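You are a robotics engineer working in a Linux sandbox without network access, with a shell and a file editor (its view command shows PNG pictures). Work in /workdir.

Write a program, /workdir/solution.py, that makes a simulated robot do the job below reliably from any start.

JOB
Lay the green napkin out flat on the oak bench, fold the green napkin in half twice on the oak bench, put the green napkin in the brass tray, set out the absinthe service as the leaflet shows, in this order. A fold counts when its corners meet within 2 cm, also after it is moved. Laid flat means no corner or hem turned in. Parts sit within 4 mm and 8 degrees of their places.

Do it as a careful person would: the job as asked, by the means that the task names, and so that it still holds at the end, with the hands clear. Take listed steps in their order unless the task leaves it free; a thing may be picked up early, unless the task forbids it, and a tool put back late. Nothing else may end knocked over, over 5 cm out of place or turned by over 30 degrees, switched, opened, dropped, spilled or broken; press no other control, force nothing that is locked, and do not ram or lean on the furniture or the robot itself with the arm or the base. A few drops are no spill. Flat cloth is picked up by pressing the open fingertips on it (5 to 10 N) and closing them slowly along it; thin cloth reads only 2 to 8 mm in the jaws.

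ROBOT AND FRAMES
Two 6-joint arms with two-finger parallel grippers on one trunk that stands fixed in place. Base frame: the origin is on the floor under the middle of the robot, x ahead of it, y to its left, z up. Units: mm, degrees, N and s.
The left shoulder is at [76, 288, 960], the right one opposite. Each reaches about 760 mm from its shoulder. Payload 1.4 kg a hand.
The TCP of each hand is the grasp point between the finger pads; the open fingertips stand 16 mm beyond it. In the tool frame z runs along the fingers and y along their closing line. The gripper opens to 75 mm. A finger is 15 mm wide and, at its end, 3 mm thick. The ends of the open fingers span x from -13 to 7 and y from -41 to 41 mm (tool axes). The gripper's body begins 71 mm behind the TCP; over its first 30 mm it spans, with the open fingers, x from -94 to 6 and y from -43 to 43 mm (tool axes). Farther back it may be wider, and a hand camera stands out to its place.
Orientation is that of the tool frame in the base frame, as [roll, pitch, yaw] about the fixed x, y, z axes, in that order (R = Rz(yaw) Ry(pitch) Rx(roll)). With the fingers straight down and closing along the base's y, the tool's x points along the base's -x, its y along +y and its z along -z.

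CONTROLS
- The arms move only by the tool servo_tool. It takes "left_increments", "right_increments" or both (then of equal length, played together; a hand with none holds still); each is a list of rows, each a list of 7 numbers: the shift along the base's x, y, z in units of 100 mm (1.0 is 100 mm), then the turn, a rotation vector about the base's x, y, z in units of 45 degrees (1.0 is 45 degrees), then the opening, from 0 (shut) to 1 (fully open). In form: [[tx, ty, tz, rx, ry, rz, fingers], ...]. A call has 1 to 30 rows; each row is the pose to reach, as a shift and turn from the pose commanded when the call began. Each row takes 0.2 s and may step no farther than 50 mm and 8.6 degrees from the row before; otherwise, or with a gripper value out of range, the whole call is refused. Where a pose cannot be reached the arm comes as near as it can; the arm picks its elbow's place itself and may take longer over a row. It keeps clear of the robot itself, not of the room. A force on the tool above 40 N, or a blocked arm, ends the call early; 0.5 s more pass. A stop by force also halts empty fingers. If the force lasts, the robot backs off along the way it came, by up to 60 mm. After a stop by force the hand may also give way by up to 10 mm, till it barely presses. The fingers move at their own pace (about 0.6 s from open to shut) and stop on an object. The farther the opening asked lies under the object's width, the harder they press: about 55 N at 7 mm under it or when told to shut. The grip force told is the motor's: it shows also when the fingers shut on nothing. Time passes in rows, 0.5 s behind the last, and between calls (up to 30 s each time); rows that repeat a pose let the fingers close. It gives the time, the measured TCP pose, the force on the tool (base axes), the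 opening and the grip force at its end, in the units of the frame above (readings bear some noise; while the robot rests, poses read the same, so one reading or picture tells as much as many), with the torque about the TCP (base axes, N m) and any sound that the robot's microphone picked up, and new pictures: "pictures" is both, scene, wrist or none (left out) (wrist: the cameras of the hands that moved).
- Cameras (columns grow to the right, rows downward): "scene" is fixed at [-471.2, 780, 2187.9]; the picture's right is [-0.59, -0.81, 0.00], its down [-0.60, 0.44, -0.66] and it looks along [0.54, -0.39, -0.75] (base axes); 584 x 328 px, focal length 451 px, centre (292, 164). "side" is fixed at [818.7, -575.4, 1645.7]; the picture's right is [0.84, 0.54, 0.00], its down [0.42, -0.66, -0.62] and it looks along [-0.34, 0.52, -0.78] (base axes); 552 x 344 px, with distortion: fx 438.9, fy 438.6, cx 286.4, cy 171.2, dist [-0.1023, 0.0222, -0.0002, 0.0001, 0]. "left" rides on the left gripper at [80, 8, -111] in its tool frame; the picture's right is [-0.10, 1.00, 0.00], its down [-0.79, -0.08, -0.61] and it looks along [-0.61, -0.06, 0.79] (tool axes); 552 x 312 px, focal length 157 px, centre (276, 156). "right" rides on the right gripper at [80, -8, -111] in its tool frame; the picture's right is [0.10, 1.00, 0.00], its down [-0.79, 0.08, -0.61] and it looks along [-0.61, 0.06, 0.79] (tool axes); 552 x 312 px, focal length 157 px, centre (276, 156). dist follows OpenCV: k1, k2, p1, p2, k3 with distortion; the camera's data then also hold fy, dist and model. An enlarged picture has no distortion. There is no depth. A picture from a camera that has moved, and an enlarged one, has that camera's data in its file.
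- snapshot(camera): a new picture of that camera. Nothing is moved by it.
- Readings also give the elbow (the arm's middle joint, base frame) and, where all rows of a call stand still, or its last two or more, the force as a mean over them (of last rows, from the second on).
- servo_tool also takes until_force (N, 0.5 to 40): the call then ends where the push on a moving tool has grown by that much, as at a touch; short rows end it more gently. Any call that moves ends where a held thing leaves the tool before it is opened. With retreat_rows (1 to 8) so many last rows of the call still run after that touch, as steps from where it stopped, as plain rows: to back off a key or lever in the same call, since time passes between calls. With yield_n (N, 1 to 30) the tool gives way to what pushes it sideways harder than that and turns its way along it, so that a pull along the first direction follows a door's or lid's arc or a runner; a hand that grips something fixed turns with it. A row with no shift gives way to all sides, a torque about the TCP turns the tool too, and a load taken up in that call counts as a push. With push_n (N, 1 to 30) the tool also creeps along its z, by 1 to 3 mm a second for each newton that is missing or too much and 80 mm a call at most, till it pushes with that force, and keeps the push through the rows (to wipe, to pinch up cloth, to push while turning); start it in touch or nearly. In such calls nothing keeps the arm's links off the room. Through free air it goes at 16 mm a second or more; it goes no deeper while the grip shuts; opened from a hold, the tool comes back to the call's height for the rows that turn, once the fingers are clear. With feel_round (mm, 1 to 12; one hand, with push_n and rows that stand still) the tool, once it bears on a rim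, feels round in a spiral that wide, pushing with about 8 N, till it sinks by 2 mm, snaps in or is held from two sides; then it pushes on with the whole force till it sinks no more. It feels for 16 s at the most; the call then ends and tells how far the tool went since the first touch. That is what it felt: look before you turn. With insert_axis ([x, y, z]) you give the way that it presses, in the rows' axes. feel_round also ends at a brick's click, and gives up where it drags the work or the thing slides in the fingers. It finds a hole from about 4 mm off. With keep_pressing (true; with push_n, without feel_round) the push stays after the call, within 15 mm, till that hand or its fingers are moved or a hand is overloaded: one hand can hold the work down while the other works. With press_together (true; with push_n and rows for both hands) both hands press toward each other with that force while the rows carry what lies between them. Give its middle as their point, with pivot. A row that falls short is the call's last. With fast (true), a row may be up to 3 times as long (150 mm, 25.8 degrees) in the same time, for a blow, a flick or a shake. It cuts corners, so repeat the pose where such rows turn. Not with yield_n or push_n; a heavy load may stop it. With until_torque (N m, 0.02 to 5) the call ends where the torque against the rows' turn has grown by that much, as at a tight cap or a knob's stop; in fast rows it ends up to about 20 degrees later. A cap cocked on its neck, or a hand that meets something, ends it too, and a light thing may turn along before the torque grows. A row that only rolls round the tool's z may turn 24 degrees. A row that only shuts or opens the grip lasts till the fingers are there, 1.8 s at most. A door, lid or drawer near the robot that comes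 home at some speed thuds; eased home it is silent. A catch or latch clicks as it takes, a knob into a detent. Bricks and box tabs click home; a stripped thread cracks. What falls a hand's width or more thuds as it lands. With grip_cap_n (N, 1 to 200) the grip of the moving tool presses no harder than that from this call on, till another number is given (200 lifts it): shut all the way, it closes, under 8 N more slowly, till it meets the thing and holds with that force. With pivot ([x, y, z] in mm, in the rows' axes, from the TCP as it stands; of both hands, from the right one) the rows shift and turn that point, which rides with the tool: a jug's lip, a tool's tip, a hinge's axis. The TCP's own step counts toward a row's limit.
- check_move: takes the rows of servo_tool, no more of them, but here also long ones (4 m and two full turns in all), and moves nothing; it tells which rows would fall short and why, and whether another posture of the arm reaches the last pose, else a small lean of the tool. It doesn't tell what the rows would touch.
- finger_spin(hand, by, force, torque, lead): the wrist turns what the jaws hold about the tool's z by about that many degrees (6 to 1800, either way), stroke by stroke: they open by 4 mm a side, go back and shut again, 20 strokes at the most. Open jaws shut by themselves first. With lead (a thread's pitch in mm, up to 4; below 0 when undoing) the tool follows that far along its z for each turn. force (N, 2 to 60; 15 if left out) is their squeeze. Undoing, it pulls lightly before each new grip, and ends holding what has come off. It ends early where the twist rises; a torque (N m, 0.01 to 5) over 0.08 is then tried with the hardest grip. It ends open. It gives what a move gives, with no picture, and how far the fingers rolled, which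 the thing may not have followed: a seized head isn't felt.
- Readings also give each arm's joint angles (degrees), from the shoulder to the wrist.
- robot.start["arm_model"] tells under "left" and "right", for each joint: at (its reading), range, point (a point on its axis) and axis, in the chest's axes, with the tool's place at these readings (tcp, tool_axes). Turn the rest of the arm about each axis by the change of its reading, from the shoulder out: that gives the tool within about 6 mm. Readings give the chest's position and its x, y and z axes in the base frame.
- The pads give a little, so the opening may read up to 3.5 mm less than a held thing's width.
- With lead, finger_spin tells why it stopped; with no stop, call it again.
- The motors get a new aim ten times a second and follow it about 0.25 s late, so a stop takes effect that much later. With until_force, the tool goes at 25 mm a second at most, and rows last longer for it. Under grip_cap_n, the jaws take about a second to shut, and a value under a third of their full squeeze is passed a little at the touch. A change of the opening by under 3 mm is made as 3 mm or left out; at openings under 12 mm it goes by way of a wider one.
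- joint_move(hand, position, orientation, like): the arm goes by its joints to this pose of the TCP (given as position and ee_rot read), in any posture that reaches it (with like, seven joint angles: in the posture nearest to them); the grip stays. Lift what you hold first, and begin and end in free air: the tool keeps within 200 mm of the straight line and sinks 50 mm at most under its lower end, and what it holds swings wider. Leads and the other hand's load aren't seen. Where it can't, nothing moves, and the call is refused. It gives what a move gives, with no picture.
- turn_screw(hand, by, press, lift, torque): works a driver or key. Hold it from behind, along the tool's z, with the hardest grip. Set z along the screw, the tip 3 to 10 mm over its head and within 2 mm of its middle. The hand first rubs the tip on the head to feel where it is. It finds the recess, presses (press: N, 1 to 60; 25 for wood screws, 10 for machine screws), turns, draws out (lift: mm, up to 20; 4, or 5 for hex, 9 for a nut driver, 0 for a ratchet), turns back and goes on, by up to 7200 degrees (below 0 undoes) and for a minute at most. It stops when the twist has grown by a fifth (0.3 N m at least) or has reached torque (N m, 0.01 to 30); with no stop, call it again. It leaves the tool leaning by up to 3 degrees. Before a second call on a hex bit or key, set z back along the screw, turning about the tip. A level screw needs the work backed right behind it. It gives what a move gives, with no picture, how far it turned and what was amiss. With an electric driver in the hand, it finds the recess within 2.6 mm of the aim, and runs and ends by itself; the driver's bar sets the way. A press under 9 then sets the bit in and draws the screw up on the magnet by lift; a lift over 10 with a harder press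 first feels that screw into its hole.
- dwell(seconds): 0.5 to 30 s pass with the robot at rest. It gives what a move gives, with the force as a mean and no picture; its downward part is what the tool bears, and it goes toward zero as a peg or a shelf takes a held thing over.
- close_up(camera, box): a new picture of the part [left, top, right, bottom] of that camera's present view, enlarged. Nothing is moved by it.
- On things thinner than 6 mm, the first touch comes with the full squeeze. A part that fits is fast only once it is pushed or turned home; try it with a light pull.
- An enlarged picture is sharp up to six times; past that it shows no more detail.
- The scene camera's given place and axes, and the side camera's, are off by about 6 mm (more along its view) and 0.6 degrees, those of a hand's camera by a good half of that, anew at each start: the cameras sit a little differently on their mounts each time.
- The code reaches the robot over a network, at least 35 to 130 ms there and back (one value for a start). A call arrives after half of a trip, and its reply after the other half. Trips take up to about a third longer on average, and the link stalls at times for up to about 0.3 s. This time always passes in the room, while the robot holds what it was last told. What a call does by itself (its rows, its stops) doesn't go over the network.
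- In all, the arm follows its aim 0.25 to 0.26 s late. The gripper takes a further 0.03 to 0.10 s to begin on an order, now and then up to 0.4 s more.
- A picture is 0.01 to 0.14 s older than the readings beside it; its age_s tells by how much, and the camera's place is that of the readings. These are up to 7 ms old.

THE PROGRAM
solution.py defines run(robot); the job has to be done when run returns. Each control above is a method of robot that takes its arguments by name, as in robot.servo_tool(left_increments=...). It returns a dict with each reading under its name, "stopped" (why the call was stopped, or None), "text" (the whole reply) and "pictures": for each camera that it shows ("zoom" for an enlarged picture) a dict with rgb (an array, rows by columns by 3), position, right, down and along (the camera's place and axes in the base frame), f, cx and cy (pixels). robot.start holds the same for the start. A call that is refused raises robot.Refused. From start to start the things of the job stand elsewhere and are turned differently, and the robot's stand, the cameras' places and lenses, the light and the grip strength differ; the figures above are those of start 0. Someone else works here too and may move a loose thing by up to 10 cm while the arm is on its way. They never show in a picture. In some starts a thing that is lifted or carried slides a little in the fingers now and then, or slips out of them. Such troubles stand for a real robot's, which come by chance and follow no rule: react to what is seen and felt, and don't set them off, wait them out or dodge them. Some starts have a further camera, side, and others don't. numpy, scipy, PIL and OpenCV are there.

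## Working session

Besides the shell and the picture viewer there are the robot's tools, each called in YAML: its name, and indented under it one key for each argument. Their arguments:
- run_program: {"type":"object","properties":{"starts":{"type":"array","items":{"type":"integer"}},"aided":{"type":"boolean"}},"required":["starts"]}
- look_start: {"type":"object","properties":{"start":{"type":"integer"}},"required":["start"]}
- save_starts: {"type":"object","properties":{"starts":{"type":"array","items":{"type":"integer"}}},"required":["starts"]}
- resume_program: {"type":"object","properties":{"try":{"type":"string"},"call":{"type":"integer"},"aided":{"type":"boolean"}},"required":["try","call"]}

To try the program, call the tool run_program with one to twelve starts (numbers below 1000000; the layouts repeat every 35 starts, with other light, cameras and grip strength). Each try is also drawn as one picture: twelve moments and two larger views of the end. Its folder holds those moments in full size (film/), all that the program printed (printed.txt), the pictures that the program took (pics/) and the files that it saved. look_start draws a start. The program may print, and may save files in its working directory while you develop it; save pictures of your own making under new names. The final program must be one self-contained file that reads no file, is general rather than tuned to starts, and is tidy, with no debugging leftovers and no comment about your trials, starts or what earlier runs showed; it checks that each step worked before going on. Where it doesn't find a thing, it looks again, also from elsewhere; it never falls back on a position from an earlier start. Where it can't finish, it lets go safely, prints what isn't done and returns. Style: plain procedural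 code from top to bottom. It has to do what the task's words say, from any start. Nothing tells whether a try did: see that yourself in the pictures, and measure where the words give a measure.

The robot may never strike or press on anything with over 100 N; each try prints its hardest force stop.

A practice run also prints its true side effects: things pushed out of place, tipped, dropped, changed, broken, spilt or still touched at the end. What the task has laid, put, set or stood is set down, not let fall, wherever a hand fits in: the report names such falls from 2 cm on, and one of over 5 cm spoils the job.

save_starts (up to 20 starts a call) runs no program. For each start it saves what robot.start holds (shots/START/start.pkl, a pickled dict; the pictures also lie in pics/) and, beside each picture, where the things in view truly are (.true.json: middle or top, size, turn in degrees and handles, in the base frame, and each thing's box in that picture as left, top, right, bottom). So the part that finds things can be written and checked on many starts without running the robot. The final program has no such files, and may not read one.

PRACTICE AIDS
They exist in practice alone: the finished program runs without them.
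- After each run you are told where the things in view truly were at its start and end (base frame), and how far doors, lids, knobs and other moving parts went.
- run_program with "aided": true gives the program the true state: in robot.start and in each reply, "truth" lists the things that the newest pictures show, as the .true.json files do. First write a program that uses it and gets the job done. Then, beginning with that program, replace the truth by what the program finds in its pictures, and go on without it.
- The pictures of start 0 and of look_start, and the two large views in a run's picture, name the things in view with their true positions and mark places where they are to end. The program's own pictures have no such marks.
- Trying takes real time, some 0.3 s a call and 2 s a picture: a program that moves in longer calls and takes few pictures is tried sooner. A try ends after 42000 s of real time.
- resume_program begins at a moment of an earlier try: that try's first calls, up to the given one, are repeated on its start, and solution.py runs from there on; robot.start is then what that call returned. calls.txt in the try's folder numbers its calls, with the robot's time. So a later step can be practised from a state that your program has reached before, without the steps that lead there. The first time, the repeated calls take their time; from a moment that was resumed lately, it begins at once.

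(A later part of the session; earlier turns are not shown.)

```bash
cd /workdir; ls
```

```text
__pycache__
dev
pics
runs
shots
solution.py
start0
view
```

```bash
cd /workdir/dev; python3 t_tail.py 125; grep -v "^   carry\|^$" /workdir/runs/126_*484/dev.txt | cut -c1-210 | sed -n 1,110p
```

```text
125 455  l hang   1 out   -7 z 11 fz 14 then   28 z  0 | r hang  34 out   25 z  2 fz 16 then   60 z  0 | ['0,0,0,20', '0,0,0,19', '0,0,0,13']
125 456  l hang  24 out   37 z  0 fz 14 then   62 z  0 | r hang  32 out   40 z  5 fz 16 then   -1 z  2 | ['0,0,0,0', '0,0,0,0', '0,0,0,0']
125 457  l hang  27 out   21 z  0 fz 12 then   68 z 14 | r hang  46 out   32 z  0 fz 13 then   34 z  0 | ['0,0,0,0', '0,0,0,0', '0,0,0,0']
125 458  l hang  28 out   46 z  5 fz 13 then   50 z  3 | r hang  83 out   35 z  0 fz 17 then   57 z  0 | ['20,0,0,0', '0,0,0,56', '0,44,0,30']
125 460  l hang   4 out   -5 z  7 fz 15 then   11 z  0 | r hang  22 out    1 z 11 fz 17 then   28 z  7 | ['0,0,0,28', '0,0,0,27', '0,0,0,0']
125 460  l hang  47 out   37 z 13 fz 14 then   45 z 18 | r hang  29 out   17 z 17 fz 15 then   35 z 16 | ['0,0,0,0']
125 461  l hang   4 out    3 z 10 fz 14 then   64 z  0 | r hang  58 out   32 z  1 fz 14 then   76 z  0 | ['0,0,0,0', '0,0,0,0', '0,0,0,0']
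125 462  l hang  21 out    3 z  0 fz 15 then   61 z  0 | r hang  51 out   29 z  1 fz 13 then   80 z  1 | ['0,0,0,0', '0,0,0,0', '0,0,0,0']
125 463  l hang  23 out   24 z  0 fz 13 then   74 z  2 | r hang  43 out   18 z  0 fz 14 then   70 z  0 | ['17,0,0,0', '0,0,0,0', '0,0,0,0']
125 464  l hang  25 out   11 z  0 fz 13 then   73 z  2 | r hang  20 out   29 z 11 fz 15 then   31 z  0 | ['0,0,0,0', '0,0,0,0', '0,0,0,0']
125 465  l hang  33 out   43 z  1 fz 14 then   56 z  0 | r hang  30 out   25 z  0 fz 17 then   42 z  3 | ['0,0,0,0', '0,0,0,0', '0,0,0,0']
125 466  l hang  79 out   51 z  0 fz 15 then   40 z  0 | r hang  59 out   70 z  7 fz 18 then   45 z  8 | ['0,0,0,0', '24,0,35,38', '21,0,0,0']
125 466  l hang  10 out   12 z 11 fz 14 then   70 z 12 | r hang  44 out   18 z 15 fz 14 then   69 z  1 | ['21,0,0,0', '0,0,0,0', '0,0,0,0']
125 467  l hang  13 out   -1 z  3 fz 14 then    6 z  4 | r hang  34 out   50 z  8 fz 16 then   48 z  0 | ['0,0,0,0', '0,0,0,0', '0,0,0,0']
125 467  l hang  35 out   16 z  0 fz 15 then   39 z  2 | r hang  32 out   14 z  9 fz 19 then   45 z  0 | ['0,0,0,0', '0,0,0,0', '0,0,0,0']
125 467  l hang  27 out   30 z  0 fz 13 then   48 z  0 | r hang  30 out   35 z  0 fz 13 then   59 z  0 | ['0,0,0,0', '0,0,0,0', '0,0,0,0']
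stock glas [-18.2 -10.1   0.1] t0/0 [0.52] cara [-20.2 -12.3  -1.1] t0/0 [0.5, 0.34, 0.22] mini [-22.4 -10.8   0.3] t0/0 [0.62, 0.26] bowl [-18.  -6.  -0.] t3/0 [0.81, 0.42] cube [-16.1  -7.6   0.2] t14/27 [0.5
== mark cal call 49 t=98.5 real 262
examine glass [-16.6 -11.5   0.7] t0/0 0.60
examine carafe [-19.8 -12.8   1.7] t1/0 0.64
examine bowl [-18.1  -7.1   2. ] t1/0 0.76
examine cube [-16.8  -9.3   1.4] t27/27 0.69
== park cube 46 [ 295. -287.  745.] 0 right lean 27 body->89 cam->-53 q=[ 39.  47. 101.  50. 110. -82.] right lean 0 body->-180 cam->-90 q=[ 13.   5. 137.  38.  90. -77.]
   seen [-0.6  0.2  0. ] 0.51
shut #75 t=163.9 right p=[ 372.  -173.3  761.4] miss=[-0.4  0.2  0.2] r=0.4 F=[-0.7, -0.3, 1.6] open=15.7 gf=7.0
   held [-0.8  0.  -0. ] 0.27 [-21.2  -8.2   1.2] t0/0
open #86 t=183.1 right p=[ 293.3 -291.3  765.5] miss=[-0.4 -0.3 -1. ] r=0.1 F=[0.0, -0.1, 1.3] open=24.8 gf=0.1
   tray [464. 341. 757.] 85.5 0.55
slid #96 t=211.3 left p=[461.5 514.5 766.5] miss=[ -2.7 -11.4   1.5] r=2.1 F=[-3.0, -3.2, 1.5] open=0.0 gf=38.9
   tray [467. 393. 757.] 85.0 0.65
== mark parked call 102 t=223.1 real 383
   lacks [282. 281.] [0, 0, 0, 1] [25, 26, 44, 0] [209. 118.  90. 241.]
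   flat? 0.161 [[465.0, -24.0], [582.0, -46.0], [637.0, 155.0], [514.0, 176.0]] [ 0. -1. 44.  1.] [206. 120. 208. 125.] [120, 121, 114, 122]
== pass 60 heap 1 0
   bite 1.6 True
dragged #120 [[478, 71, 736], [571, -33, 736], [510, 274, 754], [531, 278, 761]] 0.24 880.0
== mark dragged call 120 t=272.7 real 459
   corners [([558.0, -45.0], 118, 2.8), ([479.0, -24.0], 44, 10.7)]
   take 15 right lean 30 body->-174 cam->-174 q=[ 34.  65.  59.  29. 104.  25.]
taut 377 #146 [[357, -18, 795], [375, -143, 1036], [413, 133, 921], [416, 279, 933]] 0.2 1078.0
triangle #150 [[333, -16, 736], [609, -136, 745], [507, 138, 736], [534, 276, 736]] 0.63 788.0
== mark triangle call 150 t=344.4 real 697
   corners [([323.0, -24.0], 16, 2.9), ([548.0, 271.0], -101, 6.4), ([665.0, 100.0], -130, 22.1), ([665.0, 96.0], 146, 22.5)]
   take 16 left lean 6 body->106 cam->106 q=[ 47.  54.  78.  43.  87. -28.]
taut 288 #186 [[407, 213, 1104], [401, -86, 1081], [425, -108, 799], [418, 225, 794]] 0.1 1126.0
swept #189 [[347, 201, 737], [337, -93, 750], [593, -132, 736], [592, 223, 736]] 0.7 764.0
free #197 [[338, 190, 737], [265, -112, 736], [541, -175, 736], [582, 181, 736]] 0.73 767.0
   sides [244. 311. 283. 358.] diag [418. 432.] h [1. 0. 0. 0.]
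== mark free call 197 t=446.9 real 1039
   lacks [80. 81.] [0, 1, 1, 1] [34, 0, 0, 0] [26. 99. 80. 58.]
   flat? 0.717 [[240.0, -156.0], [523.0, -187.0], [575.0, 165.0], [320.0, 214.0]] [34.  2.  2. -3.] [378. 285. 356. 260.] [33, 0, 6, 11]
   stroke 2 [-55.  20.] left lean 0 body->-180 cam->124 q=[ 26.  32. 121.  27.  90. -31.] 27 [95. 30.] right lean 32 body->161 cam->-160 q=[ 23.  47.  96.  12. 111.   2.]
   travel 2 21 15
   pulled 20 4
   pulled 4 -2
stroked #227 [[308, 213, 736], [349, -88, 736], [629, -143, 736], [576, 216, 736]] 0.73 767.0
   sides [268. 304. 285. 363.] diag [479. 379.] h [0. 0. 0. 0.]
   lacks [160.  23.] [0, 1, 1, 1] [0, 0, 0, 0] [110.  47.  73.  16.]
   flat? 0.713 [[278.0, 223.0], [307.0, -198.0], [613.0, -158.0], [564.0, 259.0]] [ 2. 97.  2. 57.] [288. 422. 309. 419.] [48, 88, 4, 55]
== pass 90 pair -1.0 9.429810770837115
   take 76 left lean 12 body->137 cam->137 q=[ 16.  62.  61.  45.  85. -26.] right lean 24 body->-124 cam->-124 q=[ 17.  66.  56.  39.  75. -37.]
taut 254 #266 [[390, 225, 823], [406, -96, 803], [388, -73, 1079], [412, 192, 1085]] 0.12 1129.0
swept #269 [[314, 230, 736], [319, -125, 736], [580, -106, 752], [593, 210, 736]] 0.77 769.0
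free #277 [[328, 185, 736], [372, -166, 736], [648, -134, 736], [646, 237, 736]] 0.84 755.0
   sides [322. 354. 278. 371.] diag [452. 487.] h [0. 0. 0. 0.]
== mark free call 277 t=642.9 real 1391
   lacks [48. 66.] [1, 0, 1, 1] [0, 14, 0, 0] [77. 16. 19. 60.]
   flat? 0.823 [[310.0, 175.0], [359.0, -174.0], [685.0, -145.0], [643.0, 216.0]] [ 2.  2. 45.  2.] [335. 352. 327. 364.] [0, 28, 31, 0]
   stroke 14 [-7. 18.] left lean 22 body->170 cam->99 q=[ 14.  68.  54.  36.  92. -66.] 2 [-75.  17.] right lean 0 body->-180 cam->-121 q=[ 28.  41. 105.  34.  90. -31.]
   travel 2 32 15
   pulled 10 4
   pulled 4 -1
stroked #307 [[310, 210, 736], [299, -155, 736], [669, -118, 737], [639, 251, 736]] 0.97 749.0
   sides [332. 365. 372. 370.] diag [486. 530.] h [0. 0. 1. 0.]
   unseen 39 [638. 209. 736.]
   lacks [ 4. 31.] [1, 1, 1, 1] [0, 0, 0, 0] [ 7.  4.  2. 25.]
   flat? 0.962 [[289.0, 207.0], [286.0, -161.0], [653.0, -136.0], [636.0, 232.0]] [2. 2. 2. 2.] [348. 368. 367. 369.] [0, 0, 0, 4]
   stroke 2 [-23.   9.] left lean 0 body->-180 cam->121 q=[ 29.  29. 127.  24.  90. -30.] 19 [ 1. -3.] right lean 22 body->-163 cam->93 q=[ 13.  70.  53.  35.  88. 101.]
   pulled 17 5
   pulled 5 1
stroked #342 [[292, 216, 736], [300, -146, 736], [673, -122, 736], [622, 249, 736]] 0.94 751.0
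   sides [332. 362. 374. 374.] diag [509. 510.] h [0. 0. 0. 0.]
   unseen 21 [621. 215. 736.]
   lacks [23. 14.] [1, 1, 1, 1] [0, 0, 0, 0] [ 7.  2. 16. 12.]
   flat? 0.932 [[274.0, 209.0], [287.0, -152.0], [656.0, -138.0], [619.0, 231.0]] [ 2.  1. -0.  2.] [346. 361. 370. 371.] [0, 2, 2, 6]
   stroke 14 [16.  3.] left lean 22 body->171 cam->100 q=[ 13.  61.  68.  29.  92. -66.] 2 [-4. -5.] right lean 0 body->-180 cam->-111 q=[ 39.  33. 120.  27.  90. -31.]
   pulled 9 5
stroked #376 [[297, 219, 736], [298, -151, 736], [671, -123, 736], [638, 249, 736]] 0.98 749.0
   sides [342. 370. 374. 373.] diag [507. 525.] h [0. 0. 0. 0.]
   unseen 32 [635. 214. 736.]
   lacks [ 7. 14.] [1, 1, 1, 1] [0, 0, 0, 0] [ 4.  2.  4. 12.]
   flat? 0.966 [[278.0, 213.0], [285.0, -157.0], [655.0, -140.0], [635.0, 231.0]] [2. 1. 1. 2.] [357. 371. 371. 371.] [0, 2, 2, 4]
   stroke 2 [-12.   3.] left lean 0 body->-180 cam->121 q=[ 29.  27. 130.  23.  90. -30.] 19 [-1.  0.] right lean 22 body->-163 cam->93 q=[ 12.  70.  52.  36.  88. 101.]
   pulled 6 0
stroked #410 [[291, 219, 736], [298, -149, 736], [671, -122, 736], [631, 249, 736]] 0.97 749.0
   sides [341. 368. 374. 373.] diag [511. 519.] h [0. 0. 0. 0.]
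   unseen 30 [629. 213. 736.]
   lacks [15. 12.] [1, 1, 1, 1] [0, 0, 0, 0] [3. 2. 9. 9.]
   flat? 0.954 [[273.0, 213.0], [286.0, -155.0], [654.0, -139.0], [628.0, 231.0]] [ 2. -0.  2.  2.] [355. 368. 369. 371.] [0, 1, 2, 4]
   stroke 14 [9. 3.] left lean 22 body->171 cam->100 q=[ 13.  63.  64.  31.  92. -66.] 2 [-2. -2.] right lean 0 body->-180 cam->-111 q=[ 38.  32. 121.  27.  90. -31.]
   pulled 5 3
stroked #444 [[297, 221, 736], [298, -149, 736], [671, -122, 736], [636, 251, 736]] 0.98 749.0
   sides [340. 370. 374. 375.] diag [507. 524.] h [0. 0. 0. 0.]
   unseen 36 [635. 213. 736.]
   lacks [10. 14.] [1, 1, 1, 1] [0, 0, 0, 0] [ 3.  1.  5. 12.]
   flat? 0.966 [[278.0, 215.0], [285.0, -155.0], [654.0, -139.0], [633.0, 232.0]] [2. 1. 2. 2.] [355. 370. 370. 372.] [0, 1, 2, 4]
   stroke 2 [-12.   1.] left lean 0 body->-180 cam->122 q=[ 28.  27. 130.  22.  90. -30.] 19 [-1. -1.] right lean 22 body->-163 cam->93 q=[ 12.  70.  53.  35.  88. 101.]
   pulled 6 4
stroked #478 [[293, 219, 736], [299, -148, 736], [672, -122, 736], [632, 250, 736]] 0.97 749.0
   sides [340. 367. 374. 374.] diag [510. 519.] h [0. 0. 0. 0.]
   unseen 28 [631. 216. 736.]
   lacks [15. 12.] [1, 1, 1, 1] [0, 0, 0, 0] [ 5.  1.  8. 10.]
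   flat? 0.956 [[275.0, 213.0], [287.0, -154.0], [655.0, -139.0], [629.0, 232.0]] [2. 1. 2. 2.] [355. 367. 369. 371.] [0, 1, 2, 3]
== pass 40 pair 1.0 4.185056459446117
   take 0 left lean 0 body->-180 cam->-134 q=[ 18.  28. 129.  23.  90.  64.] right lean 0 body->-180 cam->-43 q=[ 43.  30. 124.  25.  90. -94.]
taut 288 #522 [[387, 192, 1085], [404, -83, 1085], [476, -139, 808], [397, 208, 781]] 0.14 1133.0
!! call 523 stopped in row 14 (left hand): the held thing left the tool; the commanded pose is now the measured one []
swept #524 [[607, 19, 808], [635, -74, 1067], [706, -22, 813], [554, -104, 738]] 0.16 1108.0
free #532 [[635, -16, 736], [621, -99, 737], [748, -119, 736], [588, -102, 738]] 0.17 797.0
   sides [ 98.  84. 129. 161.] diag [153.  33.] h [0. 1. 0. 2.]
== mark free call 532 t=1281.9 real 2382
!! call 533 stopped in row 24 (right hand): the arm was blocked; the commanded pose is now the measured one []
!! call 534 None ['right hand out of reach, approached as far as the arm can: row 1 (row 1: joint 3, 4 at its end (1 is at the shoulder); short by 32.0 mm and 1.0 degrees)']
!! call 535 None ['right hand out of reach, approached as far as the arm can: row 1 (row 1: joint 3, 4 at its end (1 is at the shoulder); short by 24.0 mm and 2.0 degrees)']
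   renewed left [ 0.52 -1.47 -0.68  1.33  0.03  1.3 ]
!! call 547 stopped in row 29 (right hand): the arm was blocked; the commanded pose is now the measured one []
```

```bash
cd /workdir/dev; for s in 487 488; do echo "#### $s"; grep "== pass\|^free\|^stroked\|^untucked\|lacks\|!!\|^taut\|^triangle\|^dragged\|bite" /workdir/runs/126_*$s/dev.txt | cut -c1-150; done
```

```text
#### 487
   lacks [301. 299.] [0, 1, 0, 1] [24, 0, 0, 0] [159.  94. 184. 240.]
== pass 60 heap 1 0
   bite 1.4 True
dragged #103 [[431, 119, 736], [523, 16, 736], [478, 285, 736], [443, 359, 737]] 0.23 885.0
taut 375 #129 [[359, 110, 803], [376, 13, 1038], [416, 282, 917], [343, 424, 921]] 0.19 1084.0
triangle #134 [[282, 107, 736], [553, 2, 745], [450, 279, 736], [450, 436, 736]] 0.66 790.0
taut 282 #162 [[382, 357, 1098], [395, 67, 1085], [395, 48, 812], [410, 381, 814]] 0.11 1133.0
!! call 168 None ["right hand out of reach, approached as far as the arm can: row 1 (row 1: the arm can't take that pose from this posture; short by 0
free #173 [[275, 368, 736], [256, 47, 736], [517, -4, 736], [531, 365, 736]] 0.66 767.0
   lacks [96. 95.] [0, 1, 1, 1] [0, 0, 0, 0] [ 21. 102. 100.  25.]
== pass 90 heap 1 0
dragged #213 [[395, 60, 748], [428, 265, 736], [393, 309, 753], [328, 189, 736]] 0.25 876.0
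dragged #227 [[389, 67, 755], [430, 263, 736], [393, 315, 750], [337, 181, 736]] 0.25 875.0
free #266 [[397, 91, 736], [431, 237, 736], [458, 264, 736], [333, 190, 736]] 0.25 782.0
   lacks [306. 248.] [0, 0, 0, 0] [0, 0, 0, 0] [154. 243. 165. 185.]
== pass 40 heap 1 0
   bite 1.8 True
dragged #294 [[393, 134, 745], [380, 363, 736], [352, 436, 762], [347, 220, 736]] 0.21 894.0
dragged #308 [[470, 178, 739], [425, 297, 736], [380, 336, 754], [410, 120, 744]] 0.19 884.0
dragged #322 [[464, 183, 737], [430, 303, 736], [377, 344, 755], [410, 144, 736]] 0.19 885.0
!! call 368 None ["right hand out of reach, approached as far as the arm can: row 1 (row 1: the arm can't take that pose from this posture; short by 0
free #380 [[480, 177, 736], [422, 302, 736], [467, 256, 776], [455, 130, 736]] 0.24 790.0
   lacks [290. 250.] [1, 0, 0, 0] [0, 23, 61, 36] [217. 236. 112. 168.]
#### 488
   lacks [298. 296.] [0, 1, 0, 0] [23, 0, 0, 23] [182. 125. 129. 274.]
== pass 60 heap 1 0
   bite 1.6 True
dragged #144 [[432, 107, 736], [522, 13, 736], [444, 348, 736], [415, 346, 736]] 0.24 877.0
taut 372 #172 [[331, 37, 790], [368, -82, 1045], [418, 182, 925], [380, 349, 914]] 0.22 1081.0
triangle #177 [[273, 46, 736], [561, -84, 754], [474, 182, 736], [460, 357, 736]] 0.7 793.0
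taut 295 #202 [[397, 270, 1089], [391, -20, 1088], [421, -39, 807], [400, 310, 813]] 0.13 1131.0
free #213 [[241, 299, 747], [248, -27, 736], [513, -77, 739], [522, 286, 736]] 0.74 761.0
   lacks [80. 69.] [1, 1, 1, 1] [0, 0, 0, 0] [  8. 103.  96.   7.]
stroked #243 [[292, 286, 745], [233, -40, 736], [481, -121, 750], [578, 202, 736]] 0.72 753.0
   lacks [79. 84.] [1, 1, 1, 1] [0, 0, 0, 0] [ 16. 132.  96.  42.]
== pass 90 pair 1.0 4.24715900647894
taut 284 #282 [[407, 280, 1116], [384, -31, 1115], [517, 22, 939], [430, 244, 821]] 0.21 1135.0
free #293 [[257, 282, 744], [245, -51, 736], [521, -113, 737], [555, 243, 736]] 0.76 755.0
   lacks [77. 58.] [1, 1, 1, 1] [0, 0, 0, 0] [37. 91. 81. 16.]
stroked #327 [[255, 291, 745], [213, -40, 736], [471, -119, 752], [572, 175, 736]] 0.75 753.0
   lacks [83. 65.] [0, 1, 1, 1] [32, 0, 0, 0] [ 37. 139. 123.   9.]
stroked #356 [[256, 294, 741], [260, -42, 736], [606, -95, 745], [582, 190, 736]] 0.74 760.0
   lacks [113.  15.] [0, 0, 1, 1] [42, 0, 0, 0] [ 14.   7. 105.   8.]
== pass 40 heap 1 0
dragged #395 [[347, 186, 735], [411, 108, 736], [377, 270, 736], [348, 318, 754]] 0.28 878.0
dragged #411 [[351, 159, 736], [412, 87, 736], [373, 265, 736], [349, 317, 753]] 0.3 876.0
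free #449 [[365, 179, 736], [418, 92, 738], [433, 203, 741], [442, 197, 752]] 0.21 792.0
   lacks [243. 250.] [1, 0, 1, 0] [0, 0, 0, 29] [196. 201. 124. 122.]
```

```bash
cd /workdir/dev; cat jj.py; ls /workdir/runs/126_*487 | head -80 | tr '\n' ' '
```

```text
import os,sys,glob,cv2,numpy as np
cols,w=int(sys.argv[1]),int(sys.argv[2]); ims=[]
for a in sys.argv[3:]:
    r,rg=a.split('@'); lo,hi=map(int,rg.split(':'))
    for f in sorted(glob.glob(f"/workdir/runs/{r}/[{os.environ.get(chr(75),chr(106)+chr(115)+chr(111))}]0*.*g"),key=lambda f:f.split('/')[-1][1:5]):
        if lo<=int(f.split('/')[-1][1:5])<=hi:
            im=cv2.imread(f); h=int(w*.6); s=min(w/im.shape[1],h/im.shape[0]); im=cv2.resize(im,None,fx=s,fy=s,interpolation=cv2.INTER_AREA); o=np.zeros((h,w,3),np.uint8); o[:im.shape[0],:im.shape[1]]=im[:h,:w]
            cv2.putText(o,r[-3:],(w-35,h-6),0,.45,(0,255,255),1); ims.append(o)
while len(ims)%cols: ims.append(ims[0]*0)
cv2.imwrite('/workdir/view/z.png',np.vstack([np.hstack(ims[i:i+cols]) for i in range(0,len(ims),cols)])); print(len(ims))
calls.txt dev.txt film film.png j0115.jpg j0150.jpg j0201.jpg j0245.jpg j0338.jpg j0358.jpg k000.jpg k001.jpg k002.jpg k003.jpg k004.jpg k005.jpg log.pkl o0036.png o0095.png o0109.png o0140.png o0144.png o0194.png o0219.png o0223.png o0233.png o0239.png o0286.png o0300.png o0304.png o0314.png o0318.png o0328.png o0332.png o0400.png pics printed.txt s0103.png s0134.png s0162.png s0165.png s0173.png s0213.png s0227.png s0266.png s0294.png s0308.png s0322.png s0380.png solution.py 
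```

```bash
cd /workdir/dev; K=s python3 jj.py 4 400 '126_*487@165:173' '126_*487@213:213' '126_*488@203:243' '126_*488@283:356' '125_*462@150:230'
```

```text
16
```

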